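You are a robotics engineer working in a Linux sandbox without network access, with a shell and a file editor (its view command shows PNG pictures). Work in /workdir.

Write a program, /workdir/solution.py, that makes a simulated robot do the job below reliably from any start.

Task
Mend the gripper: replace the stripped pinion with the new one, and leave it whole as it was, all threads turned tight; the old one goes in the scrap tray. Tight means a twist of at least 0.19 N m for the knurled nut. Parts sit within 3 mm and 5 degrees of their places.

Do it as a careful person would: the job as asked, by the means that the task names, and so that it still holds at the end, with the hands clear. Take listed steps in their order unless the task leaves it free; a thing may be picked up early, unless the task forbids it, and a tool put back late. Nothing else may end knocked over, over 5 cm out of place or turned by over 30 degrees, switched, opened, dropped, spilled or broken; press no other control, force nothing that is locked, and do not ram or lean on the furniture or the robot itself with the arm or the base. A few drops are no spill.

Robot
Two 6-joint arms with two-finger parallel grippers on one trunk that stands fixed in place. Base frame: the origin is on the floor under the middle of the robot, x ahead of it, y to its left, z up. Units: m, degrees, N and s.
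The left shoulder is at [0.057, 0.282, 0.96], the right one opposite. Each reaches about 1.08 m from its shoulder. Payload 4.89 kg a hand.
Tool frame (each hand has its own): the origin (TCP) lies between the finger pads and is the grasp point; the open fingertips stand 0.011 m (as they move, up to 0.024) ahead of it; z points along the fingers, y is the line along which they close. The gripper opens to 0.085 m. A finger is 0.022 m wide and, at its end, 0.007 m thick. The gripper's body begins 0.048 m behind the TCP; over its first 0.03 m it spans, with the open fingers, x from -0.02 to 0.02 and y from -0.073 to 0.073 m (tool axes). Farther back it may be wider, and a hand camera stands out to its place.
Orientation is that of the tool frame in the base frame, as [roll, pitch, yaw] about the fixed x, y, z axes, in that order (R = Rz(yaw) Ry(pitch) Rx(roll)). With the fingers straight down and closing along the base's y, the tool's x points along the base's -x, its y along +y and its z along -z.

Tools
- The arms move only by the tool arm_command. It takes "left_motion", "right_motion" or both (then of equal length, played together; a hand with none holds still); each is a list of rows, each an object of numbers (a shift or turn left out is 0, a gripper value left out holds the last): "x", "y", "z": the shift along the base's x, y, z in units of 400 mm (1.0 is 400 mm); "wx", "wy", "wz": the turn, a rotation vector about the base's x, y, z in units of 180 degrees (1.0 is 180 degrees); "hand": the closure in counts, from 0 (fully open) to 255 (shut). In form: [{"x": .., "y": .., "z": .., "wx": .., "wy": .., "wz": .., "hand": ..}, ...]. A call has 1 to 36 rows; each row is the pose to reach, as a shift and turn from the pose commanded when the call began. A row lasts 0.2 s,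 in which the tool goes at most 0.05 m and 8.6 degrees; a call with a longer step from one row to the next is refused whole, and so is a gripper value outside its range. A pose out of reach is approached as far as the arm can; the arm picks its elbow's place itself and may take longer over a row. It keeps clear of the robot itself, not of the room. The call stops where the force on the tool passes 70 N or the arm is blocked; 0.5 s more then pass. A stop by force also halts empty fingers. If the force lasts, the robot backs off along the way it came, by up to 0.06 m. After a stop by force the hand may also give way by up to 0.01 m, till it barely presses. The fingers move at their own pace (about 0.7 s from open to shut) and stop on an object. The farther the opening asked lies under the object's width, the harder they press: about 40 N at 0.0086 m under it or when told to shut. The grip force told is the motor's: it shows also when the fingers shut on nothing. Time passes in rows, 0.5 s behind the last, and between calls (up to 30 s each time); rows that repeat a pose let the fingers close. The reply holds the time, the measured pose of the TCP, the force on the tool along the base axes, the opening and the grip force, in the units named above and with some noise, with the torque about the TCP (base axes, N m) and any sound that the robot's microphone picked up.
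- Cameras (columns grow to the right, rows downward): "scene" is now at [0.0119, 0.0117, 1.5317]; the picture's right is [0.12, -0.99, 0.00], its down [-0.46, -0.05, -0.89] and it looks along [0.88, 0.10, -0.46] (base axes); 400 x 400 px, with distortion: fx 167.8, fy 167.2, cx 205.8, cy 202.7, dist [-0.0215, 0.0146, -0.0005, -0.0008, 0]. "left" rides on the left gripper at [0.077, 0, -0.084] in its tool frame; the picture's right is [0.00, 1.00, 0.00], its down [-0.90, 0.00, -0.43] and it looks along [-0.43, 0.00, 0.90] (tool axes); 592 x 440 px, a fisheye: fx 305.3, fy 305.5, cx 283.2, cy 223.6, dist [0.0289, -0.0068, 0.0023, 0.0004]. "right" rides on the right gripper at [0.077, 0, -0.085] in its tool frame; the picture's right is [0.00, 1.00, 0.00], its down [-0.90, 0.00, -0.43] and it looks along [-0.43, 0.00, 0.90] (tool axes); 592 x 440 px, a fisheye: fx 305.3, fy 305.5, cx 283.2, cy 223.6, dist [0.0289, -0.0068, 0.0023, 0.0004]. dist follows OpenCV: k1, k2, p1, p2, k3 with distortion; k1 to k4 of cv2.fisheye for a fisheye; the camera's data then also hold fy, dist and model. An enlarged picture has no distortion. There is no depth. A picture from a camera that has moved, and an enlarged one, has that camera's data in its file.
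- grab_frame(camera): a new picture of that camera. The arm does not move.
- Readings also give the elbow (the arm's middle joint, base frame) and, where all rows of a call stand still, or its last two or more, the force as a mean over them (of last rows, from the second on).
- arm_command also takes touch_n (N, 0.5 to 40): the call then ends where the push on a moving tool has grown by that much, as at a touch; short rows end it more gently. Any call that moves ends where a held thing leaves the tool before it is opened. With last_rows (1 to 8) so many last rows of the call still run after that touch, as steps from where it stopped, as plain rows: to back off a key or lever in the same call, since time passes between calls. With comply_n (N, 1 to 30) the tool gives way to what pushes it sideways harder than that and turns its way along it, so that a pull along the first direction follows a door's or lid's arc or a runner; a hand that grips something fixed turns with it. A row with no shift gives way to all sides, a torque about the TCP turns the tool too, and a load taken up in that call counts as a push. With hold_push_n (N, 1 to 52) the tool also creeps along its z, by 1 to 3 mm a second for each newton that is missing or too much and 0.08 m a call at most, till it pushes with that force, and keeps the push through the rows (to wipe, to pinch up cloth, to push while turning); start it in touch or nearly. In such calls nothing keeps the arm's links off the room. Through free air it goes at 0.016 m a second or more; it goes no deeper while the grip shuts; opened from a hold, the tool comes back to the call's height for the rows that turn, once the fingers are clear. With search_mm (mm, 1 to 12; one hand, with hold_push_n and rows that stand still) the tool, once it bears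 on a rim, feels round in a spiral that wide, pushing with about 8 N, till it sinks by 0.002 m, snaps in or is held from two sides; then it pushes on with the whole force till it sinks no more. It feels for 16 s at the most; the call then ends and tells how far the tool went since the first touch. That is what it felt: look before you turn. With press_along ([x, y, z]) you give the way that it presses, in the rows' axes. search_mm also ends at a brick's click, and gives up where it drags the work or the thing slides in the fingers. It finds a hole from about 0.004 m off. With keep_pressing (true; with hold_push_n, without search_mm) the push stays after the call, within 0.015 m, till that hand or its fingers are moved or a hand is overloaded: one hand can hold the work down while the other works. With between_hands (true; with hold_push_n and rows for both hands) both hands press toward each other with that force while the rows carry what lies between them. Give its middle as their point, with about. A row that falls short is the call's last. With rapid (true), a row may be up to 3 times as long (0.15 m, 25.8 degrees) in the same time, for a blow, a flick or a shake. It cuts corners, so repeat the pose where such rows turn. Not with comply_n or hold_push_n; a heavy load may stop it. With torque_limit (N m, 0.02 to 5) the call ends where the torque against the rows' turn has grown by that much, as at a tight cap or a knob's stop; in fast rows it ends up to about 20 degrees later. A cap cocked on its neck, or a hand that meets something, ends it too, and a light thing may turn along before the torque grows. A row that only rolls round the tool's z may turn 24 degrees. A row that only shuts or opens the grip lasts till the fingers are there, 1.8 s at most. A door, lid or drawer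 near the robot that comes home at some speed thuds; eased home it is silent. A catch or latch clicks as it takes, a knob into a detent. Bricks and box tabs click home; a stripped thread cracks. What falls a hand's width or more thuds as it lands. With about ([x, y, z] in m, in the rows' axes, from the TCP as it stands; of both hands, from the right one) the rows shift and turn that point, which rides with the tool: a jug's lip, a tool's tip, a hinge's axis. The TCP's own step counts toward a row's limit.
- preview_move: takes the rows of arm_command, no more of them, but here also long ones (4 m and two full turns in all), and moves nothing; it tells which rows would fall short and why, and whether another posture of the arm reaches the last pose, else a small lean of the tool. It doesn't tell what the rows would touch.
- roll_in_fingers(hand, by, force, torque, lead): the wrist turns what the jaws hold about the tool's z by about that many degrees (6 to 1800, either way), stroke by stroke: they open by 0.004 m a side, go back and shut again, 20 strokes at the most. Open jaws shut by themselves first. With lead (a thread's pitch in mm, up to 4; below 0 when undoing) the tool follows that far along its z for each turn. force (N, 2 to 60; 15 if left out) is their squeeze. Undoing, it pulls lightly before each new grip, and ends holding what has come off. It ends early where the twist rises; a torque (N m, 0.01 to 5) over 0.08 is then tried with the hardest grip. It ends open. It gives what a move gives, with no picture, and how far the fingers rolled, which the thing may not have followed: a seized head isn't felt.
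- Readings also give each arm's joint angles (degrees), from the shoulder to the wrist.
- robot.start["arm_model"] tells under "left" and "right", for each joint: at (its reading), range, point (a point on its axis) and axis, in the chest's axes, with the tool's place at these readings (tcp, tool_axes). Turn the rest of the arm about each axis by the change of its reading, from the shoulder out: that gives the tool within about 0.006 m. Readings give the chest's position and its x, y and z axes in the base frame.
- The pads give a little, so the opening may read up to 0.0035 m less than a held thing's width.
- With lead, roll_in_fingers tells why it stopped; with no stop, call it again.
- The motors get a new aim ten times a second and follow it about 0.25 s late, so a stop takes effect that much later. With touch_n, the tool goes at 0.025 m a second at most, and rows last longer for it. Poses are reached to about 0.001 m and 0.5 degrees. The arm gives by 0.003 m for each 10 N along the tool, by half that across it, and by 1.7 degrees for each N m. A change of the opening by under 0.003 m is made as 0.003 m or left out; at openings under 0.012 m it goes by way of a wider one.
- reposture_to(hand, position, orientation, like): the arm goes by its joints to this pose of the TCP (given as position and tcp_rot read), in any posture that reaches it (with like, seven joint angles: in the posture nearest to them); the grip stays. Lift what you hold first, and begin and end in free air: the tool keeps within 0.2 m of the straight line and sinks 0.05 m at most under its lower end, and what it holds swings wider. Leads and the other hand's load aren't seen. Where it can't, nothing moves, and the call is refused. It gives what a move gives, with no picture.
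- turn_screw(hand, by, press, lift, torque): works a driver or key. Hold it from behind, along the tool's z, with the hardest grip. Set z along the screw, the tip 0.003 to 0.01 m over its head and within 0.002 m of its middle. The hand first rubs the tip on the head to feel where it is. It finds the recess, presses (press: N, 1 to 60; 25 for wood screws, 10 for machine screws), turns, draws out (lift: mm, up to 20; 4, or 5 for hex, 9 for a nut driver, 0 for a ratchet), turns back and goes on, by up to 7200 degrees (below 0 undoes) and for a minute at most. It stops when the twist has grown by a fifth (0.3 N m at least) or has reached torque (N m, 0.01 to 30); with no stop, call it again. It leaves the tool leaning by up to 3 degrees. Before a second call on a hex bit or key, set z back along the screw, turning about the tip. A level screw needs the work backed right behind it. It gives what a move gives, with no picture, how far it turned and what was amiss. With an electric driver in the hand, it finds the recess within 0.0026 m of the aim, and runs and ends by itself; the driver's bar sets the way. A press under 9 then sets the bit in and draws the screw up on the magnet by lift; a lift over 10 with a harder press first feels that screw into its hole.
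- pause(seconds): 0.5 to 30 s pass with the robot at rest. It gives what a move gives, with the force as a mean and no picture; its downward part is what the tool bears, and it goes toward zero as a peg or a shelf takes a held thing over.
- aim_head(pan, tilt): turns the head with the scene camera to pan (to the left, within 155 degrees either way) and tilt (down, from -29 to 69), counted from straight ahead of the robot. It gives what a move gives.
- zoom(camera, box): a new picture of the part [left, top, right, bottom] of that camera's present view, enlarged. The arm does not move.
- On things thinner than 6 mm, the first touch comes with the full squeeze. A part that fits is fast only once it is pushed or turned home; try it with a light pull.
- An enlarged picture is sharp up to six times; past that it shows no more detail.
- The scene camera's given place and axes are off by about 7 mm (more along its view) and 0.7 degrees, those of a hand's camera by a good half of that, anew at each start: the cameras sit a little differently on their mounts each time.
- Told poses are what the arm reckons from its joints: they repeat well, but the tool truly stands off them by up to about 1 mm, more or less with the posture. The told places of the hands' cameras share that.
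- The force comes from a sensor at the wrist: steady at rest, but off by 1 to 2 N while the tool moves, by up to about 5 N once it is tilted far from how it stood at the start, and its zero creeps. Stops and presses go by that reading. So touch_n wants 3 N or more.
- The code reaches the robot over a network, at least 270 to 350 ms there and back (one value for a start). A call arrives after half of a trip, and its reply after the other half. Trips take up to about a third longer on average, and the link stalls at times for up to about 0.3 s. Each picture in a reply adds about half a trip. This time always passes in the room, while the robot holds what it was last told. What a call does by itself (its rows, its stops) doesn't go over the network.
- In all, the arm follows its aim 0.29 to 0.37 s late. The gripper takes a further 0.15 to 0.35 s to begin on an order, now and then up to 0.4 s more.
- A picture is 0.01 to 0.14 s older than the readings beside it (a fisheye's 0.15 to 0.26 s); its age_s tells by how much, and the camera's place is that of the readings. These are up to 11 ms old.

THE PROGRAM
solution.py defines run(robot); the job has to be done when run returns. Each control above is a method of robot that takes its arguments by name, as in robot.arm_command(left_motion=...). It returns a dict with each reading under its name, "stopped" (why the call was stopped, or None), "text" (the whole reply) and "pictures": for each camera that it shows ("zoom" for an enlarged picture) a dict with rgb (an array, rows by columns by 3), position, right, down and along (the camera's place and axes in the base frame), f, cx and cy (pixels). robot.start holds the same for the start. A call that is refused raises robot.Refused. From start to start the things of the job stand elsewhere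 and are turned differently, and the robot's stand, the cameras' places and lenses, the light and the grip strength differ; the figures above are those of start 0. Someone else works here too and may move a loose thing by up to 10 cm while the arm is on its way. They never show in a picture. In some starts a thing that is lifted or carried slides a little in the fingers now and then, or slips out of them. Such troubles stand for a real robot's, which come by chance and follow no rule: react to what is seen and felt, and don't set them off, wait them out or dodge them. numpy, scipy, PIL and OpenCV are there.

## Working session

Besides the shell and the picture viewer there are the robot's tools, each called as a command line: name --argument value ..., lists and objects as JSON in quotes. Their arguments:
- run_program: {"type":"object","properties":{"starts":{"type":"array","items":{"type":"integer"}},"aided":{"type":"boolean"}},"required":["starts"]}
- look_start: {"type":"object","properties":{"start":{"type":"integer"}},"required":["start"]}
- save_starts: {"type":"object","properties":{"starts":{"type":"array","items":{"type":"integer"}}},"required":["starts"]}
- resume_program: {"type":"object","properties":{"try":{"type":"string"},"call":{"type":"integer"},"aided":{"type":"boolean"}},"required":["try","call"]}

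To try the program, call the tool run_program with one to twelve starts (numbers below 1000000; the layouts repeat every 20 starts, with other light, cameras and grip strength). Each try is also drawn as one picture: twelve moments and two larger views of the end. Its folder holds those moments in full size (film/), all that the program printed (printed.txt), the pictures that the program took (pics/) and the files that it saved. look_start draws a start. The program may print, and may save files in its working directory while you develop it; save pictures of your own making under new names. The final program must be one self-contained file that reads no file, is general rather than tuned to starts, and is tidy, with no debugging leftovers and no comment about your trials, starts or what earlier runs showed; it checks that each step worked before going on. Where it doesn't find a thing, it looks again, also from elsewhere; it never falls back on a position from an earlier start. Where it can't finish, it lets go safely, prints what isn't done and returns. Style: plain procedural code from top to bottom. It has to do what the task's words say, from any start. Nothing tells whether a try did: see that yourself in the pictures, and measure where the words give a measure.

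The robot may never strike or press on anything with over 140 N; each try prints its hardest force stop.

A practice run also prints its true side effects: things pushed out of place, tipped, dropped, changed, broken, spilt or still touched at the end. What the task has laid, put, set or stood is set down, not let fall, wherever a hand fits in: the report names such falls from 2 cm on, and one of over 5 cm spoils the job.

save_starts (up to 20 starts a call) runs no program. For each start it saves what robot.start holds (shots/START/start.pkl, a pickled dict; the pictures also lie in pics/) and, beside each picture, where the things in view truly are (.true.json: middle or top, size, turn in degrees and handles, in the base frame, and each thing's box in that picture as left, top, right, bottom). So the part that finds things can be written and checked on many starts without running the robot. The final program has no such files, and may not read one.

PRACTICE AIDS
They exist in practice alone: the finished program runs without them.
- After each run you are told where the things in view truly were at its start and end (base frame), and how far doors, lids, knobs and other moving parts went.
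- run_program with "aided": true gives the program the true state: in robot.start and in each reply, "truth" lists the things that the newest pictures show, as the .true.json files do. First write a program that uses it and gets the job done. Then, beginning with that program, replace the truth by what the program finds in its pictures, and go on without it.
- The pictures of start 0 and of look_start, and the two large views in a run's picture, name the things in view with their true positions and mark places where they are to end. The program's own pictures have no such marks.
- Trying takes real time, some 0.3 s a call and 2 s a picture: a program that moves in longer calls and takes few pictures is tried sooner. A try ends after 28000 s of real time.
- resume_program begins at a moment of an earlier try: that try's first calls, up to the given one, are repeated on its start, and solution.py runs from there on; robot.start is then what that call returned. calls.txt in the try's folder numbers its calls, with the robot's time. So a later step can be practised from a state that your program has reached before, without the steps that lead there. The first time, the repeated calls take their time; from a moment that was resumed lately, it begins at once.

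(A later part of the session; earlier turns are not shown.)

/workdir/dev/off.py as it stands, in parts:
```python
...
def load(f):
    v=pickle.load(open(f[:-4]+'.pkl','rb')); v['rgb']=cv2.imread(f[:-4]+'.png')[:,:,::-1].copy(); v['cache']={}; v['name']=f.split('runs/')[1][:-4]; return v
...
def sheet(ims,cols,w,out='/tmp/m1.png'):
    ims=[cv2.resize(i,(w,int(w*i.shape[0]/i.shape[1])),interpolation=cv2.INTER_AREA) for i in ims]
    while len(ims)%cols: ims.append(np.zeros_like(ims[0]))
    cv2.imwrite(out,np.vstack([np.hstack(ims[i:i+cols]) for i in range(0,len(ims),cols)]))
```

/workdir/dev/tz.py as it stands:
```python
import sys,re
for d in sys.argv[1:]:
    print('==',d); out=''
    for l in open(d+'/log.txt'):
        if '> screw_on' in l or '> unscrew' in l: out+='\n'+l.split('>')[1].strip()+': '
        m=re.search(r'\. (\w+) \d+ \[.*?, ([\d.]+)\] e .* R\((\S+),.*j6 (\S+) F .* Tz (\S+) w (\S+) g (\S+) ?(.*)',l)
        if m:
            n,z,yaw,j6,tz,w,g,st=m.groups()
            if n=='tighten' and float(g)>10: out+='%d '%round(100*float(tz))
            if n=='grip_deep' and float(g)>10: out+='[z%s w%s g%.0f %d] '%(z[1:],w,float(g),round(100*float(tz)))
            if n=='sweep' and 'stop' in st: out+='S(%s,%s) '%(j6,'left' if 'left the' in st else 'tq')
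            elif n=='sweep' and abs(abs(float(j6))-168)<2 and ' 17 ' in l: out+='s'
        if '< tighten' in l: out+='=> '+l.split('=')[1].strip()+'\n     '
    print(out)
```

```bash
cd /workdir; cat > dev/ctx.sh <<'E'
#!/bin/bash
# ctx.sh dir nth before after [truth regex]
f=/workdir/runs/$1/log.txt
grep -vE "   T |LOOK" $f > /tmp/ctx0.txt; [ -n "$5" ] && awk -v r="$5" '!/LOOK/ && (!/   T / || $0 ~ r)' $f > /tmp/ctx0.txt
n=$(grep -n '> recover' /tmp/ctx0.txt | sed -n "$2p" | cut -d: -f1)
sed -n "$((n-$3)),$((n+$4))p" /tmp/ctx0.txt | sed -E -e 's/< (locate|scan_for_model|calibrate|free_spots|patches|grasp_pose|has_colour|floor_under)\(.*\)(\{.*\})? = /< \1 = /' -e 's/, /,/g' -e 's/stopped in row/stop/' -e 's/ +/ /g' -e 's/\((left|right) hand\)//' | cut -c1-${W:-140}
E
chmod +x dev/ctx.sh; dev/ctx.sh 015_start104 1 14 30 bracket; echo; dev/ctx.sh 015_start108 1 12 8 zzz
```

```text
 440.5 . travel 12 [694.0,-201.8,875.7] e [0.1,0.2,0.4] R(-0.3,0.3) j6 -8 F [-0.3,-0.2,1.0] Tz 0.0 w 42.0 g 0.1 
 442.2 . travel 4 [693.7,-201.8,782.3] e [-0.2,0.2,-0.5] R(-0.2,0.4) j6 -8 F [-0.2,0.3,0.6] Tz 0.0 w 42.0 g 0.1 
 442.2 T shaft bracket [695,-202,746] yaw -90.0 tilt 0
 442.2 < floor_under = 0
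 442.2 < locate = ([694.93,-202.08,740.3],R(-0.5,0.0),0.781)
 442.2 < has_colour = True
 442.2 < inspect = True
 442.2 > pick_up(bracket)
 442.2 < grasp_pose = ([694.93,-202.08,742.8],R(-0.5,0.0))
 444.1 . pick_up 1 [694.8,-201.8,761.2] e [-0.1,0.2,-0.1] R(-0.2,0.5) j6 -8 F [-0.3,-0.2,1.2] Tz 0.02 w 42.0 g 0.1 
 446.0 . pick_up 5 [694.9,-201.5,742.7] e [0.0,0.5,-0.1] R(-0.2,0.4) j6 -8 F [-0.1,-0.2,1.4] Tz 0.02 w 42.0 g 0.1 
 448.7 . take_hold 2 [694.9,-201.5,742.8] e [0.0,0.5,0.0] R(-0.7,0.4) j6 -8 F [-0.22,-0.22,1.38] Tz 0.03 w 31.9 g 28.9 
 450.5 . rise 5 [694.8,-201.6,869.8] e [-0.2,0.4,-5.5] R(-0.7,0.3) j6 -8 F [-0.4,0.2,0.3] Tz -0.02 w 25.2 g 0.0 stop 5 : the held thing left
 450.5 ! pick_up the bracket slipped out of the fingers
 450.5 > recover()
 452.0 . recover 1 [694.8,-201.7,869.5] e [0.1,-0.1,-0.3] R(-0.7,0.4) j6 -8 F [-0.46,-0.13,0.14] Tz 0.0 w 36.5 g 0.1 
 453.2 . rise 1 [694.9,-201.6,874.8] e [0.2,0.0,-0.5] R(-0.7,0.4) j6 -8 F [0.1,0.3,0.3] Tz 0.0 w 36.5 g 0.0 
 453.2 > find(bracket)
 455.2 . travel 5 [726.5,-100.4,969.8] e [-0.2,-0.3,-0.5] R(0.1,0.1) j6 -15 F [-0.2,-0.1,0.5] Tz 0.02 w 36.5 g 0.0 
 455.2 T shaft bracket [704,-223,746] yaw -94.0 tilt 0
 455.2 < patches = ([707.47,-225.44,740.3])
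 455.2 > inspect(bracket,[707.47,-225.44,740.3],R(-0.7,0.3))
 455.2 < grasp_pose = ([707.47,-225.44,742.8],R(-0.7,0.0))
 457.4 . travel 4 [707.5,-225.6,875.0] e [0.0,-0.2,-0.3] R(-0.7,0.2) j6 -6 F [-0.3,0.4,1.2] Tz 0.0 w 42.3 g 0.1 
 459.1 . travel 4 [707.6,-225.5,782.6] e [0.1,-0.1,-0.2] R(-0.7,0.1) j6 -6 F [-0.2,-0.3,0.7] Tz 0.01 w 42.3 g 0.1 
 459.1 T shaft bracket [704,-223,746] yaw -94.0 tilt 0
 459.1 < floor_under = 0
 459.1 < locate = ([703.83,-222.9,740.3],R(-5.1,0.0),0.892)
 459.1 < has_colour = True
 459.1 < inspect = True
 459.1 > pick_up(bracket)
 459.1 < grasp_pose = ([703.83,-222.9,742.8],R(-5.1,0.0))
 461.0 . pick_up 1 [703.6,-223.2,761.6] e [-0.2,-0.3,0.3] R(-5.1,0.0) j6 -11 F [0.0,-0.3,1.0] Tz 0.03 w 42.3 g 0.0 
 462.5 . pick_up 5 [703.7,-223.3,756.3] e [-0.1,-0.4,13.5] R(-5.0,0.1) j6 -11 F [-0.5,-0.7,2.2] Tz 0.03 w 42.3 g 0.3 stop 4 : the force on t
 464.4 . take_hold 2 [704.0,-222.9,757.7] e [0.3,0.5,1.4] R(-5.1,0.3) j6 -11 F [-0.67,-1.24,3.76] Tz -0.01 w 26.7 g 0.8 
 464.4 ! pick_up the fingers missed the bracket
 464.4 > recover()
 466.2 . recover 1 [704.0,-222.9,757.9] e [0.3,0.4,1.6] R(-5.1,0.4) j6 -11 F [-0.66,-0.49,1.17] Tz 0.01 w 37.7 g 0.0 
 467.9 . rise 4 [703.8,-222.7,875.0] e [0.1,0.6,-0.3] R(-5.1,0.3) j6 -11 F [-0.1,0.4,0.7] Tz 0.01 w 37.7 g 0.0 
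 467.9 > find(bracket)
 467.9 > inspect(bracket,[703.83,-222.9,740.3],R(-5.1,0.0))
 467.9 < grasp_pose = ([703.83,-222.9,742.8],R(-5.1,0.0))
 469.6 . travel 1 [703.8,-222.6,874.9] e [0.0,0.3,-0.4] R(-5.1,0.2) j6 -11 F [-0.4,0.2,0.8] Tz 0.0 w 42.3 g 0.1 
 471.4 . travel 4 [704.0,-222.8,782.3] e [0.2,0.1,-0.5] R(-5.1,0.2) j6 -11 F [0.0,-0.3,1.0] Tz 0.02 w 42.3 g 0.1 
 471.4 T shaft bracket [704,-221,746] yaw -92.0 tilt 0

 370.4 < seen_in_scrap = True
 370.4 > bring(new pinion,fit_part)
 370.4 > find(new pinion)
 373.4 . rise 3 [765.5,283.0,875.7] e [-0.7,-0.0,0.2] R(0.7,0.1) j6 1 F [-0.5,0.3,-0.1] Tz -0.01 w 28.8 g 0.0 
 375.9 . travel 7 [727.1,99.8,970.1] e [0.0,0.2,-0.4] R(0.3,0.1) j6 16 F [0.0,0.8,-0.4] Tz -0.02 w 28.8 g 0.1 
 375.9 < patches = ([899.39,75.22,740.5],[867.75,200.82,740.5],[894.76,431.19,740.5],[763.48,-86.56,740.5],..11)
 375.9 > inspect(new pinion,[899.39,75.22,740.5],R(0.0,0.0))
 375.9 < grasp_pose = ([899.39,75.22,753.5],R(0.7,0.0))
 378.5 . travel 5 [898.4,75.6,876.1] e [-1.0,0.4,0.6] R(0.8,1.6) j6 14 F [-0.3,0.3,0.5] Tz 0.0 w 28.8 g 0.1 
 380.2 . travel 4 [898.3,74.9,812.5] e [-1.1,-0.3,19.0] R(0.8,0.5) j6 15 F [-0.6,0.3,-0.3] Tz -0.02 w 28.8 g 0.1 stop 4 : the force on the t
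 380.2 ! inspect stop 4 : the force on the tool passed its limit at 70 N (the readings are from after the stop); the commanded pose is now t
 380.2 ! find stop 4 : the force on the tool passed its limit at 70 N (the readings are from after the stop); the commanded pose is now the 
 380.2 > recover()
 381.9 . recover 1 [898.4,74.9,812.6] e [0.1,0.0,0.1] R(0.8,0.5) j6 15 F [-0.33,0.14,-0.36] Tz -0.02 w 39.7 g 0.0 ['stops so far: 1,the hard
 383.5 . rise 3 [899.3,74.9,875.8] e [1.0,-0.0,0.3] R(0.8,1.3) j6 15 F [0.1,0.6,-0.3] Tz -0.01 w 39.7 g 0.1 ['stops so far: 1,the hardest at
 383.5 > find(new pinion)
 385.7 . travel 6 [727.4,99.1,970.2] e [0.3,-0.5,-0.3] R(0.3,0.1) j6 16 F [-0.3,0.4,0.0] Tz 0.0 w 39.7 g 0.1 ['stops so far: 1,the hardest a
 385.7 < patches = ([761.48,-86.58,740.5],[894.76,431.19,740.5],[876.48,144.93,740.5],[887.62,57.07,740.5],..13)
 385.7 > inspect(new pinion,[761.48,-86.58,740.5],R(0.0,0.0))
 385.7 < grasp_pose = ([761.48,-86.58,753.5],R(0.7,0.0))
 388.6 . travel 6 [761.7,-87.0,875.0] e [0.2,-0.5,-0.5] R(0.8,0.4) j6 28 F [-0.2,0.1,-0.3] Tz -0.01 w 28.8 g 0.0 ['stops so far: 1,the harde
```

```bash
cd /workdir; ls runs/015_start108/*.png | sed -n '20,30p'; ls runs/015_start104/v0[3-4]*.png | head -20; python3 - <<'E'
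import sys; sys.path.insert(0,'dev')
from off import *
fs=sorted(glob.glob('runs/015_start108/v*_find.png'))[:2]+sorted(glob.glob('runs/015_start104/v*_find.png'))[1:2]
g=sorted(glob.glob('runs/015_start104/v*_inspect.png')); fs+=[g[-6]]
print(fs); sheet([cv2.imread(f) for f in fs],2,600)
E
```

```text
runs/015_start108/v019_seen_in_scrap.png
runs/015_start108/v020_find.png
runs/015_start108/v021_find.png
runs/015_start108/v022_inspect.png
runs/015_start108/v023_view_model.png
runs/015_start108/v024_check_grasp.png
runs/015_start108/v025_view_model.png
runs/015_start108/v026_seen_on_peg.png
runs/015_start108/v027_inspect.png
runs/015_start108/v028_view_model.png
runs/015_start108/v029_check_grasp.png
runs/015_start104/v030_seen_on_peg.png
runs/015_start104/v031_inspect.png
runs/015_start104/v032_find.png
runs/015_start104/v033_inspect.png
runs/015_start104/v034_inspect.png
runs/015_start104/v035_inspect.png
runs/015_start104/v036_inspect.png
runs/015_start104/v037_inspect.png
runs/015_start104/v038_inspect.png
['runs/015_start108/v020_find.png', 'runs/015_start108/v021_find.png', 'runs/015_start104/v032_find.png', 'runs/015_start104/v033_inspect.png']
```

View /tmp/m1.png

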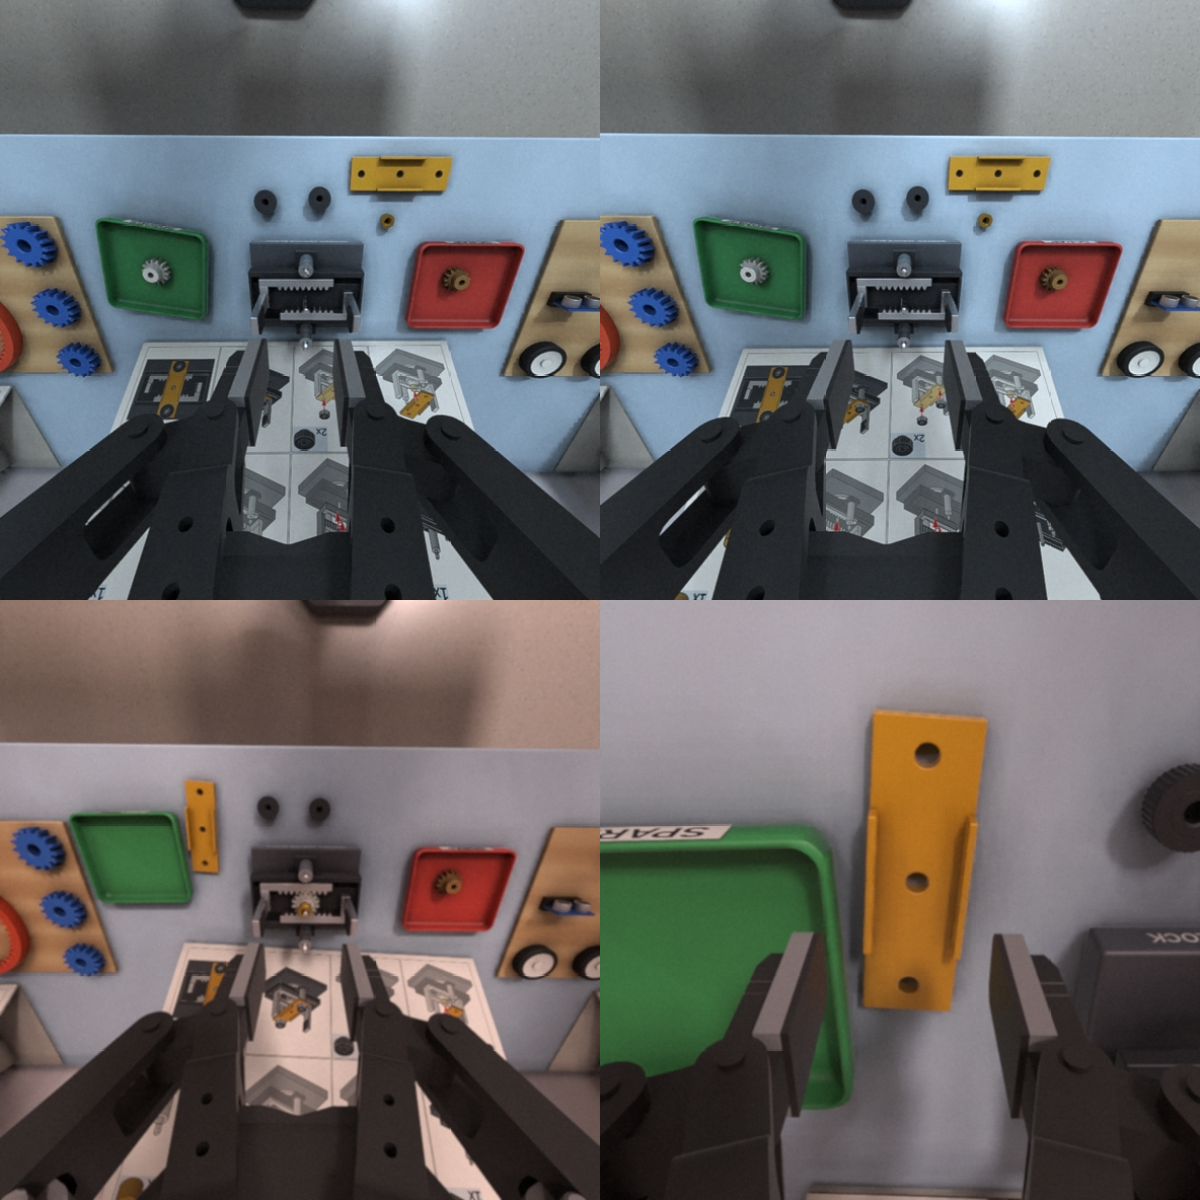

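```bash
cd /workdir; W=135 dev/ctx.sh 015_start102 1 14 14 bracket; echo; W=135 dev/ctx.sh 015_start105 1 9 12 zzz; echo; W=135 dev/ctx.sh 015_start112 1 6 75 'nut' | grep -vE 'travel|rise|grasp_pose|floor_under'
```

```text
 447.9 T shaft bracket [727,50,875] yaw -89.0 tilt 0
 447.9 < locate = ([725.11,50.57,872.6],R(0.5,2.2),0.5)
 447.9 < check_grasp = True
 447.9 > onto_peg(bracket,R(0.9,0.0))
 450.6 . onto_peg 2 [728.0,50.2,844.6] e [-0.3,0.5,0.2] R(0.9,0.1) j6 20 F [-0.1,0.2,-0.3] Tz 0.01 w 32.0 g 37.1 
 452.4 . onto_peg 4 [728.2,50.1,838.1] e [-0.1,0.4,0.7] R(0.9,0.1) j6 20 F [0.3,0.3,-0.3] Tz 0.02 w 32.0 g 36.8 
 453.5 . onto_peg 1 [728.3,50.0,836.8] e [-0.1,0.6,0.4] R(0.9,0.1) j6 20 F [0.0,0.0,-0.2] Tz 0.02 w 32.0 g 36.3 
 455.4 . probe 5 [727.4,49.9,831.2] e [-1.0,0.5,0.3] R(0.9,0.1) j6 20 F [-1.26,0.09,-0.35] Tz 0.01 w 32.0 g 37.8 
 455.4 < probe([727.46,49.58,828.4],R(0.9,0.0)) = 0.3
 455.4 < onto_peg = [727.46,49.58,817.05]
 457.2 . fit_part 3 [727.4,49.9,823.9] e [-1.0,0.5,2.0] R(0.9,0.1) j6 20 F [-1.0,0.2,0.1] Tz 0.0 w 32.0 g 36.9 stop 3 : the force on th
 459.1 . probe 5 [727.5,49.8,823.7] e [-0.9,0.4,5.3] R(0.8,0.0) j6 20 F [-9.35,2.49,10.88] Tz 0.01 w 32.0 g 36.8 
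 459.1 < probe([727.46,49.58,815.9],R(0.9,0.0)) = 5.3
 459.1 ! fit_part the bracket doesn't go home
 459.1 > recover()
 460.8 . lift 4 [727.6,49.5,836.2] e [-0.8,0.1,-1.2] R(0.9,0.5) j6 20 F [-5.1,0.1,-1.7] Tz -0.01 w 32.0 g 36.7 
 462.1 . rise 2 [729.2,49.8,875.2] e [0.8,0.4,-0.2] R(0.9,0.1) j6 20 F [-0.1,0.1,-0.9] Tz 0.0 w 32.0 g 36.9 
 462.1 > park(bracket)
 463.7 . travel 3 [667.1,98.8,875.4] e [0.4,-0.1,0.0] R(0.9,0.1) j6 18 F [0.7,-0.1,-0.1] Tz 0.01 w 32.0 g 36.9 
 463.7 T shaft bracket [668,99,875] yaw -89.0 tilt 0
 463.7 < free_spots = []
 463.7 < free_spots = arr(1259,3)
 463.7 > set_down([603.91,147.95,740.4],R(-89.1,0.0))
 467.7 . travel 12 [605.1,147.4,875.0] e [1.4,0.3,-0.4] R(-89.4,0.3) j6 -76 F [0.3,-0.7,-0.3] Tz 0.01 w 32.0 g 36.6 
 469.6 . travel 4 [604.7,146.9,760.8] e [1.0,-0.1,-0.1] R(-89.3,0.2) j6 -76 F [0.2,0.2,-0.1] Tz 0.01 w 32.0 g 37.6 
 471.1 . set_down 3 [604.6,147.0,746.9] e [0.9,-0.0,0.0] R(-89.3,0.2) j6 -76 F [0.0,0.0,0.3] Tz -0.01 w 32.0 g 37.0 
 472.5 . set_down 7 [604.8,147.0,746.8] e [1.1,-0.0,8.9] R(-89.3,0.2) j6 -76 F [0.3,-0.4,0.7] Tz 0.0 w 32.0 g 37.2 stop 3 : the force o
 474.2 . set_down 1 [604.8,147.0,746.8] e [0.0,0.0,0.0] R(-89.3,0.2) j6 -76 F [0.07,-0.18,0.43] Tz 0.0 w 42.9 g 0.1 
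 475.5 . set_down 2 [604.7,147.2,771.9] e [-0.1,0.2,0.1] R(-89.3,0.2) j6 -76 F [0.1,0.0,0.0] Tz -0.04 w 42.9 g 0.1 

 642.6 < has_colour = True
 642.6 < inspect = True
 642.6 > pick_up(near nut)
 642.6 < grasp_pose = ([679.58,-146.37,745.6],R(0.0,0.0))
 644.4 . pick_up 1 [679.6,-146.0,761.8] e [0.1,0.3,-0.3] R(0.3,0.1) j6 -12 F [-0.9,-1.1,0.7] Tz 0.02 w 35.4 g 0.1 
 646.4 . pick_up 5 [679.7,-146.1,745.3] e [0.2,0.3,-0.3] R(0.3,0.1) j6 -12 F [-0.2,0.3,0.5] Tz 0.02 w 35.4 g 0.1 
 648.5 . take_hold 2 [679.8,-146.1,745.5] e [0.3,0.3,-0.1] R(0.3,0.1) j6 -12 F [-0.22,0.25,0.68] Tz 0.02 w 24.8 g 23.8 
 650.3 . rise 5 [679.1,-146.4,873.0] e [-0.5,-0.0,-2.1] R(0.3,0.4) j6 -12 F [-0.6,0.0,0.1] Tz 0.02 w 20.1 g 0.0 stop 5 : the held thing
 650.3 ! pick_up the near nut slipped out of the fingers
 650.3 > recover()
 652.1 . recover 1 [679.2,-146.4,873.0] e [0.2,-0.0,-0.0] R(0.3,0.3) j6 -12 F [-1.16,-0.08,0.05] Tz 0.01 w 31.3 g 0.0 
 653.4 . rise 1 [679.2,-146.1,875.0] e [0.2,0.3,-0.1] R(0.3,0.3) j6 -12 F [-1.0,0.2,0.6] Tz 0.0 w 31.3 g 0.1 
 653.4 > find(near nut)
 655.2 . travel 4 [726.5,-99.6,970.0] e [-0.3,0.3,-0.1] R(0.2,0.1) j6 -15 F [-0.4,-0.7,0.6] Tz 0.0 w 31.3 g 0.0 
 655.2 < patches = ([678.81,-145.93,740.1],[874.8,-101.91,740.1],[826.81,-149.91,740.1],[752.81,-137.92,740.1],..15)
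 655.2 > inspect(near nut,[678.81,-145.93,740.1],R(0.3,0.4))
 655.2 < grasp_pose = ([678.81,-145.93,745.6],R(0.0,0.0))
 657.6 . travel 3 [679.2,-145.5,875.1] e [0.4,0.5,0.0] R(-0.3,0.1) j6 -13 F [-0.7,-0.5,1.3] Tz 0.01 w 35.4 g 0.1 
 659.4 . travel 4 [678.7,-145.5,785.7] e [-0.1,0.4,0.1] R(-0.3,0.0) j6 -13 F [0.0,0.0,0.6] Tz 0.03 w 35.4 g 0.0 
 659.4 < floor_under = 0
 659.4 < locate = ([679.36,-145.95,740.1],R(0.3,0.0),0.9)
 659.4 < has_colour = True

 256.6 T knurled nut [716,4,877] yaw 113.0 tilt 0
 256.6 < free_spots = arr(5201,3)
 256.6 > set_down([674.82,12.65,740.0],R(-0.8,0.0))
 258.8 ! set_down the far nut slipped out of the fingers
 258.8 ! park the far nut slipped out of the fingers
 258.8 > recover()
 259.9 . recover 1 [674.4,12.7,875.1] e [0.1,0.0,0.0] R(-0.6,0.1) j6 -26 F [-0.08,-0.19,-0.1] Tz 0.01 w 28.9 g 0.0 
 259.9 > find(far nut)
 261.6 T knurled nut [678,-45,747] yaw 105.0 tilt 0
 261.6 T knurled nut [670,12,747] yaw 85.0 tilt 0
 261.6 < patches = ([670.82,12.71,740.0],[678.05,-45.39,740.0],[827.99,-51.38,740.0],[797.13,35.03,740.0],..14)
 261.6 > inspect(far nut,[670.82,12.71,740.0],R(-0.6,0.1))
 265.4 T knurled nut [678,-45,747] yaw 105.0 tilt 0
 265.4 T knurled nut [670,12,747] yaw 85.0 tilt 0
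 265.4 < locate = ([670.04,13.15,740.0],R(-0.6,0.0),0.899)
 265.4 < has_colour = True
 265.4 < inspect = True
 265.4 > pick_up(far nut)
 267.2 . pick_up 1 [670.1,12.8,761.9] e [0.0,-0.4,-0.1] R(-0.6,0.1) j6 -26 F [0.0,0.2,-0.3] Tz 0.03 w 36.1 g 0.0 
 269.1 . pick_up 5 [670.4,13.0,745.4] e [0.4,-0.2,-0.1] R(-0.6,0.1) j6 -26 F [-0.1,0.0,-0.1] Tz 0.01 w 36.1 g 0.0 
 271.0 . take_hold 2 [670.4,13.1,745.5] e [0.4,-0.1,0.0] R(-0.6,0.1) j6 -26 F [-0.03,0.06,-0.09] Tz 0.02 w 24.7 g 24.6 
 272.5 ! pick_up the far nut slipped out of the fingers
 272.5 > recover()
 274.1 . recover 1 [670.4,13.1,837.0] e [0.3,0.1,-0.1] R(-0.6,0.2) j6 -26 F [-0.72,0.33,-0.54] Tz 0.0 w 30.8 g 0.0 
 275.4 > find(far nut)
 277.1 T knurled nut [678,-45,747] yaw 105.0 tilt 0
 277.1 T knurled nut [669,12,747] yaw 66.0 tilt 0
 277.1 < patches = ([670.82,12.71,740.0],[678.05,-45.39,740.0],[827.99,-51.38,740.0],[797.13,35.03,740.0],..15)
 277.1 > inspect(far nut,[670.82,12.71,740.0],R(-0.6,0.3))
 281.0 T knurled nut [678,-45,747] yaw 105.0 tilt 0
 281.0 T knurled nut [697,90,747] yaw 68.0 tilt 0
 281.0 < locate = ([689.26,-3.7,740.0],R(-0.6,0.0),0.0345)
 281.0 < inspect = False
 281.0 > inspect(far nut,[827.99,-51.38,740.0],R(-0.6,0.3))
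 281.0 ! inspect there is no room to grip the far nut
 281.0 ! find there is no room to grip the far nut
 281.0 > recover()
 283.2 . recover 1 [670.8,12.4,785.5] e [-0.0,-0.3,0.0] R(-0.6,0.0) j6 -26 F [-0.23,0.19,-0.07] Tz 0.02 w 42.9 g 0.1 
 284.7 > find(far nut)
 286.5 T knurled nut [678,-45,747] yaw 105.0 tilt 0
 286.5 T knurled nut [697,90,747] yaw 68.0 tilt 0
 286.5 < patches = ([678.05,-45.39,740.0],[697.88,92.36,740.0],[826.01,-49.36,740.0],[797.13,35.03,740.0],..14)
 286.5 > inspect(far nut,[697.88,92.36,740.0],R(-0.6,0.3))
 290.6 T knurled nut [697,90,747] yaw 68.0 tilt 0
 290.6 < locate = ([696.4,90.99,740.0],R(-0.6,0.0),0.87)
 290.6 < has_colour = True
 290.6 < inspect = True
 290.6 > pick_up(far nut)
 292.3 . pick_up 1 [696.6,90.7,762.7] e [0.2,-0.3,0.7] R(-0.6,0.1) j6 -30 F [-0.3,-0.1,0.3] Tz 0.01 w 36.1 g 0.1 
 294.2 . pick_up 5 [696.6,90.6,745.0] e [0.2,-0.4,-0.5] R(-0.6,0.1) j6 -30 F [-0.1,0.0,-0.9] Tz 0.02 w 36.1 g 0.0 
 295.9 . take_hold 2 [696.6,90.6,745.1] e [0.2,-0.4,-0.4] R(-0.6,0.1) j6 -30 F [-0.04,0.15,-0.74] Tz 0.02 w 24.7 g 25.1 
 298.1 > park(far nut)
 299.8 T knurled nut [678,-45,747] yaw 105.0 tilt 0
 299.8 T knurled nut [716,4,877] yaw 68.0 tilt 1
 299.8 < free_spots = arr(5455,3)
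 299.8 > set_down([674.79,10.65,740.0],R(-0.8,0.0))
```

```bash
cd /workdir; python3 - <<'E'
import json,glob
for s in (0,1,4,8,13):
    out={}
    for f in glob.glob(f'shots/{s}/pics/*.true.json'):
        d=json.load(open(f)); d=d if isinstance(d,list) else d.get('things',d)
        for t in d:
            if t['name'] in('leaflet','gripper body','spares tray','scrap tray') : out[t['name']+str(t.get('centre'))]={k:t[k] for k in t if k in('size','yaw','tilt')}
    print(s); [print('  ',k,v) for k,v in sorted(out.items())]
E
python3 dev/tz.py runs/015_* | grep screw_on | grep -v '^unscrew' | sed -E 's/\[[^]]*\]/|/g' | cut -c1-120
```

```text
0
   spares tray[0.811, -0.096, 0.749] {'size': [0.12, 0.11, 0.018], 'yaw': -94.0, 'tilt': 0}
1
   scrap tray[0.777, 0.24, 0.749] {'size': [0.12, 0.11, 0.018], 'yaw': -90.0, 'tilt': 0}
4
   scrap tray[0.777, 0.09, 0.749] {'size': [0.12, 0.11, 0.018], 'yaw': -90.0, 'tilt': 0}
   spares tray[0.74, -0.308, 0.749] {'size': [0.12, 0.11, 0.018], 'yaw': -89.0, 'tilt': 0}
8
   scrap tray[0.777, 0.29, 0.749] {'size': [0.12, 0.11, 0.018], 'yaw': -90.0, 'tilt': 0}
13
   scrap tray[0.877, 0.09, 0.749] {'size': [0.12, 0.11, 0.018], 'yaw': -90.0, 'tilt': 0}
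   spares tray[0.866, -0.259, 0.749] {'size': [0.12, 0.11, 0.018], 'yaw': -99.0, 'tilt': 0}
screw_on(far nut): ssssssS(-13,tq) | 15 17 19 21 26 16 | 31 41 35 => 0.33
screw_on(near nut): ssssssS(-10,tq) | 8 7 4 15 18 17 | 26 21 25 26 40 39 => 0.38
screw_on(far nut): ssssssS(-24,tq) | 10 21 16 25 24 25 | 29 18 12 31 40 47 => 0.38
screw_on(near nut): ssssssS(-1,tq) | 10 14 11 20 22 33 | 24 41 => 0.31
screw_on(far nut): ssssssS(-22,tq) | 9 10 18 22 15 13 | 27 29 38 42 => 0.38
screw_on(near nut): ssssssS(4,tq) | 11 17 21 19 20 33 | 12 14 34 => 0.32
screw_on(far nut): S(168,tq) S(-168,tq) S(168,tq) S(-168,tq) S(168,tq) S(-168,tq) S(168,tq) S(-168,tq) S(168,tq) S(-168,
screw_on(near nut): S(168,tq) S(-168,tq) S(168,tq) S(-168,tq) S(168,tq) S(-168,tq) S(168,tq) S(-168,tq) S(168,tq) S(-168
screw_on(far nut): ssssssS(-20,tq) | 7 9 16 15 9 16 | 21 24 21 41 36 => 0.37
screw_on(near nut): ssssssS(-15,tq) | 2 3 0 4 5 4 | 6 7 16 23 26 34 | 16 8 25 30 => 0.31
screw_on(far nut): ssssssS(-17,tq) | 2 2 -1 0 3 4 | 9 13 17 30 25 32 => 0.31
screw_on(near nut): ssssssS(12,tq) | 0 3 1 7 4 8 | 9 11 18 15 19 22 | 35 23 45 => 0.37
screw_on(far nut): ssssssS(-6,tq) | 10 13 12 18 20 17 | 29 36 => 0.3
screw_on(near nut): ssssssS(-8,tq) | -1 12 23 6 18 19 | 18 38 37 => 0.4
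screw_on(far nut): ssssssS(-8,tq) | 3 5 -1 8 12 17 | 9 26 26 25 31 36 | 27 19 27 5 13 38 => 0.32
screw_on(near nut): ssssssS(-21,tq) | 9 7 24 15 21 17 | 31 31 25 37 41 => 0.34
screw_on(far nut): ssssssS(-7,tq) | 7 10 9 13 7 14 | 22 26 34 30 43 => 0.33
screw_on(near nut): ssssssS(-7,tq) | 13 4 11 11 20 20 | 30 41 => 0.3
screw_on(far nut): ssssssS(-12,tq) | 10 11 18 19 18 18 | 34 34 => 0.34
screw_on(near nut): ssssssS(-3,tq) | 6 1 9 7 18 21 | 27 29 22 18 9 24 | 33 32 => 0.31
screw_on(far nut): ssssssS(-14,tq) | 10 7 13 22 13 16 | 33 31 48 => 0.3
screw_on(near nut): ssssssS(-24,tq) | 7 7 6 8 11 12 | 18 11 21 31 28 26 | 34 25 19 20 31 42 => 0.29
```

```bash
cd /workdir; python3 -c "import mujoco" 2>&1 | tail -1; python3 -c "import pybullet" 2>&1 | tail -1; for d in runs/015_* runs/013_*; do grep -B3 '< check_grasp' $d/log.txt | grep '< locate' | sed -E 's/.*,([0-9.]+)\)$/\1/' | tr '\n' ' '; echo -n ' | peg '; grep -B3 '< seen_on_peg' $d/log.txt | grep '< locate' | sed -E 's/.*,([0-9.]+)\)$/\1/' | tr '\n' ' '; echo -n ' | end '; tail -8 $d/log.txt | grep '< locate' | sed -E 's/.*,([0-9.]+)\)$/\1/' | tr '\n' ' '; echo -n ' | insp '; grep -B4 '< inspect = True' $d/log.txt | grep '< locate' | sed -E 's/.*,([0-9.]+)\)$/\1/' | sort -n | head -2| tr '\n' ' ';  echo -n ' | vm '; grep -A14 'LOOK.*view_model' $d/log.txt | grep '< locate(v[0-9]*_view_model' | sed -E 's/.*,([0-9.]+)\)$/\1/' | sort -n | head -2| tr '\n' ' '; echo $(grep -c '> inspect(new' $d/log.txt); done
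```

```text
ModuleNotFoundError: No module named 'pybullet'
0.784 0.88 0.5 0.742 0.746 0.831  | peg 0.842 0.945 0.849  | end 0.759  | insp 0.705 0.72  | vm 0.784 0.806 1
0.731 0.907  | peg 0.789 0.892  | end  | insp 0.736 0.765  | vm 0.752 0.805 1
0.757 0.907 0.685 0.857 0.9  | peg 0.795 0.849 0.795  | end 0.814  | insp 0.735 0.762  | vm 0.726 0.74 1
0.824 0.88 0.708 0.887 0.859  | peg 0.82 0.892 0.837  | end 0.722  | insp 0.798 0.854  | vm 0.778 0.791 1
0.741 0.933 0.775 0.871 0.814  | peg 0.85 0.946 0.831  | end 0.755  | insp 0.727 0.765  | vm 0.81 0.814 2
0.729 0.907 0.702 0.845 0.859  | peg 0.835 0.932 0.843  | end 0.73  | insp 0.73 0.752  | vm 0.798 0.804 1
0.841 0.933 0.742 0.887 0.944  | peg 0.805 0.863 0.798  | end 0.683  | insp 0.817 0.817  | vm 0.795 0.809 1
0.741 0.853 0.77 0.887 0.845  | peg 0.842 0.904 0.843  | end 0.861  | insp 0.75 0.758  | vm 0.835 0.848 2
0.776 0.88 0.657 0.857 0.845  | peg 0.805 0.877 0.855  | end 0.814  | insp 0.687 0.803  | vm 0.75 0.802 1
0.699 0.92 0.528 0.887 0.901  | peg 0.797 0.918 0.803  | end 0.81  | insp 0.741 0.781  | vm 0.716 0.743 1
0.794 0.88 0.713 0.873 0.944  | peg 0.805 0.892 0.831  | end 0.637  | insp 0.75 0.78  | vm 0.792 0.799 1
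0.778 0.933 0.702 0.857 0.803  | peg 0.857 0.932 0.747  | end 0.762  | insp 0.71 0.72  | vm 0.782 0.799 1
0.685 0.893 0.697 0.817 0.845  | peg 0.805 0.932 0.711  | end  | insp 0.775 0.83  | vm 0.818 0.829 1
0.748 0.88 0.612 0.845 0.859  | peg 0.842 0.89 0.775  | end  | insp 0.803 0.829  | vm 0.64 0.665 1
0.708 0.933 0.736 0.901 0.829  | peg 0.827 0.932 0.837  | end  | insp 0.736 0.812  | vm 0.751 0.771 1
0.72 0.88 0.646 0.873 0.873  | peg 0.827 0.849 0.736  | end  | insp 0.73 0.816  | vm 0.757 0.767 1
```

```bash
cd /workdir; python3 -c "import mujoco; print(mujoco.__version__)"
```

```text
3.10.0
```

```bash
cd /workdir; python3 - <<'E'
import sys; sys.path.insert(0,'dev')
from off import *
d='runs/015_start110/'
g=sorted(glob.glob(d+'v*_view_model.png')); s=sorted(glob.glob(d+'v*_survey.png'))
fs=[s[1],s[2],g[3],g[4],g[5],g[7]]
print(fs); sheet([cv2.imread(f) for f in fs],3,450)
E
```

```text
['runs/015_start110/v003_survey.png', 'runs/015_start110/v004_survey.png', 'runs/015_start110/v014_view_model.png', 'runs/015_start110/v016_view_model.png', 'runs/015_start110/v022_view_model.png', 'runs/015_start110/v027_view_model.png']
```

View /tmp/m1.png

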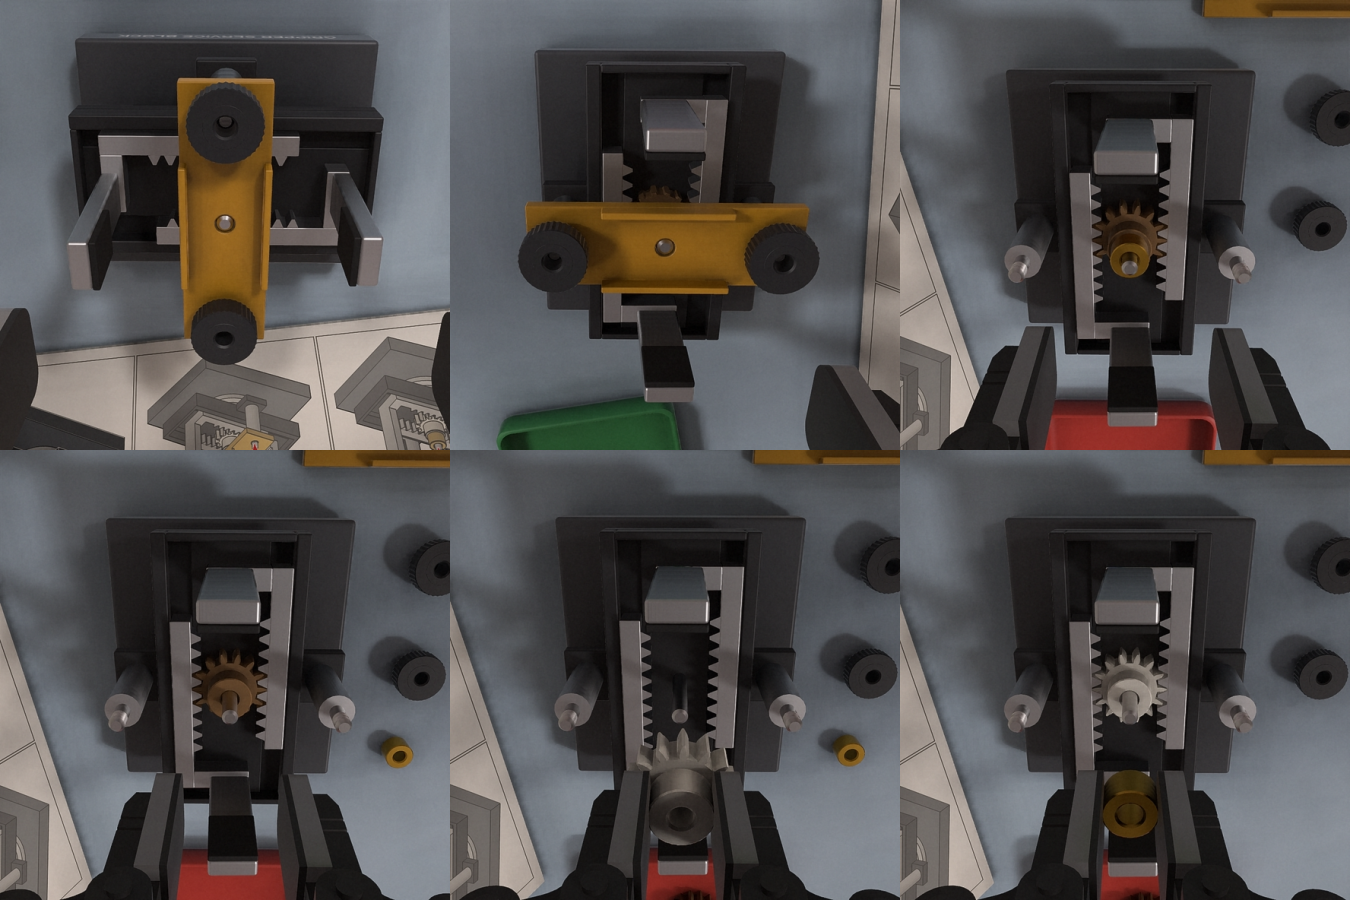

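```bash
mkdir -p /workdir/dev/sim; cd /workdir/dev/sim; cat > drop.py <<'E'
import mujoco, numpy as np, collections, sys
def box(lo,hi,extra=''):
    lo,hi=np.array(lo,float)/1000,np.array(hi,float)/1000
    return '<geom type="box" pos="%f %f %f" size="%f %f %f" %s/>'%(*(lo+hi)/2,*abs(hi-lo)/2,extra)
def cyl(x,y,r,z0,z1): return '<geom type="cylinder" pos="%f %f %f" size="%f %f"/>'%(x/1e3,y/1e3,(z0+z1)/2e3,r/1e3,(z1-z0)/2e3)
def tube(ri,ro,z0,z1,n=12,x0=0):
    s=''
    for k in range(n):
        a=2*np.pi*k/n; m=(ri+ro)/2e3
        s+='<geom type="box" pos="%f %f %f" size="%f %f %f" euler="0 0 %f"/>'%(x0/1e3+m*np.cos(a),m*np.sin(a),(z0+z1)/2e3,(ro-ri)/2e3,ro*np.tan(np.pi/n)/1e3,(z1-z0)/2e3,np.degrees(a))
    return s
def both(lo,hi): return box(lo,hi)+box((-lo[0],-lo[1],lo[2]),(-hi[0],-hi[1],hi[2]))
def brk(z=0): return both((-52,4,z),(52,16,z+6))+both((4,-4,z),(37,4,z+6))+both((45,-4,z),(52,4,z+6))+both((-24.5,13.5,z+6),(24.5,16,z+13))
PART={'nut':tube(3.6,12.1,5.75,14)+tube(3.6,7,0,5.75,8),'collar':tube(4,7.3,0,10),'pinion':tube(4,14.7,0,10,14)+tube(4,8.8,10,21),'bracket':brk()}
def scene(part,fit):
    s=box((-147,-600,-30),(400,600,0))+box((-55,-65,0),(55,65,16.5))+box((-25,-40,16),(25,40,42))+box((-30,-62,40),(30,62,44.7))+both((24.5,-62,44),(30,62,51))+both((-30,58,44),(30,62,51))
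    s+=both((13.5,-30,45),(24.4,50,55))+both((-10,39,45),(14,50,55))+both((-10,39,52),(8,50,112))+both((30,-12,0),(52,12,24))
    for x in(-41,41): s+=cyl(x,0,7,0,77)+cyl(x,0,2.9,77,91.5)
    s+=cyl(0,0,3,44,83)
    for y in (190,-175): s+=box((-55,y-60,0),(55,y+60,4))+box((-55,y-60,0),(-52,y+60,18))+box((52,y-60,0),(55,y+60,18))+box((-55,y-60,0),(55,y-57,18))+box((-55,y+57,0),(55,y+60,18))
    s+=box((85,-170,0),(90,170,100))
    if 'p' in fit: s+=cyl(0,0,15,44.7,54.7)+cyl(0,0,9,54,65.8)
    if 'c' in fit: s+=cyl(0,0,7.5,65.8,76)
    if 'b' in fit: s+=brk(77)
    if 'f' in fit: s+=cyl(41,0,12.3,83,97)
    return mujoco.MjModel.from_xml_string('<mujoco><option timestep="0.001" cone="elliptic"/><default><geom friction="0.6 0.003 0.0002" condim="6" solref="0.006 1" density="2000"/></default><worldbody>%s<body><freejoint/>%s</body></worldbody></mujoco>'%(s,PART[part]))
C=[('nut','pcbf',[(-41,0,92),(-41,0,130),(-60,-22,130),(-100,-45,130),(-100,-45,5)]),('nut','pcb',[(41,0,92),(41,0,130),(-60,2,130),(-100,10,130),(-100,10,5)]),
('bracket','pc',[(0,0,77.5),(0,0,132),(-60,50,132),(-110,110,132),(-110,110,5)]),('collar','p',[(0,0,66),(0,0,132),(-60,26,132),(-94,52,132),(-94,52,5)]),
('pinion','',[(0,0,45),(0,0,122),(-50,130,162),(-10,185,122)]),('pinion','',[(-30,-175,5),(-30,-175,122),(0,0,122),(0,0,50)]),('collar','p',[(-94,52,1),(-94,52,132),(0,0,132),(0,0,70)]),
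('bracket','pc',[(-110,110,1),(-110,110,132),(0,0,132),(0,0,80)]),('nut','pcb',[(-100,10,1),(-100,10,130),(41,0,130),(41,0,92)]),('nut','pcbf',[(-100,-45,1),(-100,-45,130),(-41,0,130),(-41,0,92)])]
rng=np.random.default_rng(0); tot=collections.Counter(); N=int(sys.argv[1])
for part,fit,path in C:
    m=scene(part,fit); path=np.array(path,float); seg=np.linalg.norm(np.diff(path,axis=0),axis=1); cum=np.r_[0,seg.cumsum()]; cnt=collections.Counter()
    for i in range(N):
        s=rng.uniform(5,min(cum[-1],float(sys.argv[2]))); k=np.searchsorted(cum,s)-1; way=(path[k+1]-path[k])/seg[k]; p=path[k]+way*(s-cum[k])
        d=mujoco.MjData(m); d.qpos[:3]=(p+rng.normal(0,0.4,3)*[1,1,0])/1e3; d.qvel[:3]=way*rng.uniform(0,0.15)+rng.normal(0,0.012,3); d.qvel[3:]=rng.normal(0,0.7,3)
        mujoco.mj_step(m,d,1500); R=d.xmat[1].reshape(3,3); c=d.xipos[1]*1e3; b=d.xpos[1]*1e3; t=np.degrees(np.arccos(np.clip(R[2,2],-1,1)))
        if part=='collar': t=min(t,180-t)
        pegs=[(-41,0),(41,0)] if part=='nut' else [(0,0)]
        if c[2]<-5: w='floor'
        elif min(np.hypot(b[0]-x,b[1]-y) for x,y in pegs)<3.5 and t<25: w='peg'
        elif abs(c[0])<55 and abs(c[1])<65: w='base' if c[2]<38 else 'housing' if c[2]<75 else 'top'
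        else: w='table'
        o='' if w in('floor','peg') else ' up' if t<8 else ' down' if t>170 else ' side' if 82<t<98 else ' tilt'
        cnt[w+o]+=1; tot[w+o]+=1
    print(part,path[0],dict(cnt.most_common()))
print({k:round(100*v/N/10,1) for k,v in tot.most_common()})
E
time python3 drop.py 60 250
```

```text
nut [-41.   0.  92.] {'table up': 46, 'peg': 10, 'table down': 2, 'table side': 2}
nut [41.  0. 92.] {'table up': 36, 'top up': 14, 'peg': 5, 'table down': 3, 'top tilt': 2}
bracket [ 0.   0.  77.5] {'table up': 24, 'peg': 15, 'table tilt': 8, 'housing tilt': 6, 'table down': 3, 'housing side': 1, 'floor': 1, 'table side': 1, 'base tilt': 1}
collar [ 0.  0. 66.] {'table up': 28, 'peg': 23, 'table side': 3, 'housing up': 2, 'top tilt': 1, 'base up': 1, 'housing tilt': 1, 'base side': 1}
pinion [ 0.  0. 45.] {'table up': 17, 'peg': 15, 'table tilt': 13, 'housing tilt': 6, 'housing down': 5, 'table side': 3, 'housing side': 1}
pinion [ -30. -175.    5.] {'table up': 43, 'table tilt': 12, 'table side': 4, 'table down': 1}
collar [-94.  52.   1.] {'table up': 42, 'table side': 7, 'base up': 4, 'peg': 3, 'housing up': 3, 'floor': 1}
bracket [-110.  110.    1.] {'table up': 40, 'housing tilt': 10, 'table tilt': 5, 'table down': 5}
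nut [-100.   10.    1.] {'table up': 36, 'top up': 13, 'table down': 4, 'table side': 3, 'table tilt': 2, 'top tilt': 2}
nut [-100.  -45.    1.] {'table up': 37, 'peg': 14, 'table tilt': 4, 'table down': 2, 'table side': 2, 'top tilt': 1}
{'table up': 58.2, 'peg': 14.2, 'table tilt': 7.3, 'top up': 4.5, 'table side': 4.2, 'housing tilt': 3.8, 'table down': 3.3, 'top tilt': 1.0, 'housing up': 0.8, 'base up': 0.8, 'housing down': 0.8, 'housing side': 0.3, 'floor': 0.3, 'base tilt': 0.2, 'base side': 0.2}
real	0m26.046s
user	0m26.128s
sys	0m0.008s
```

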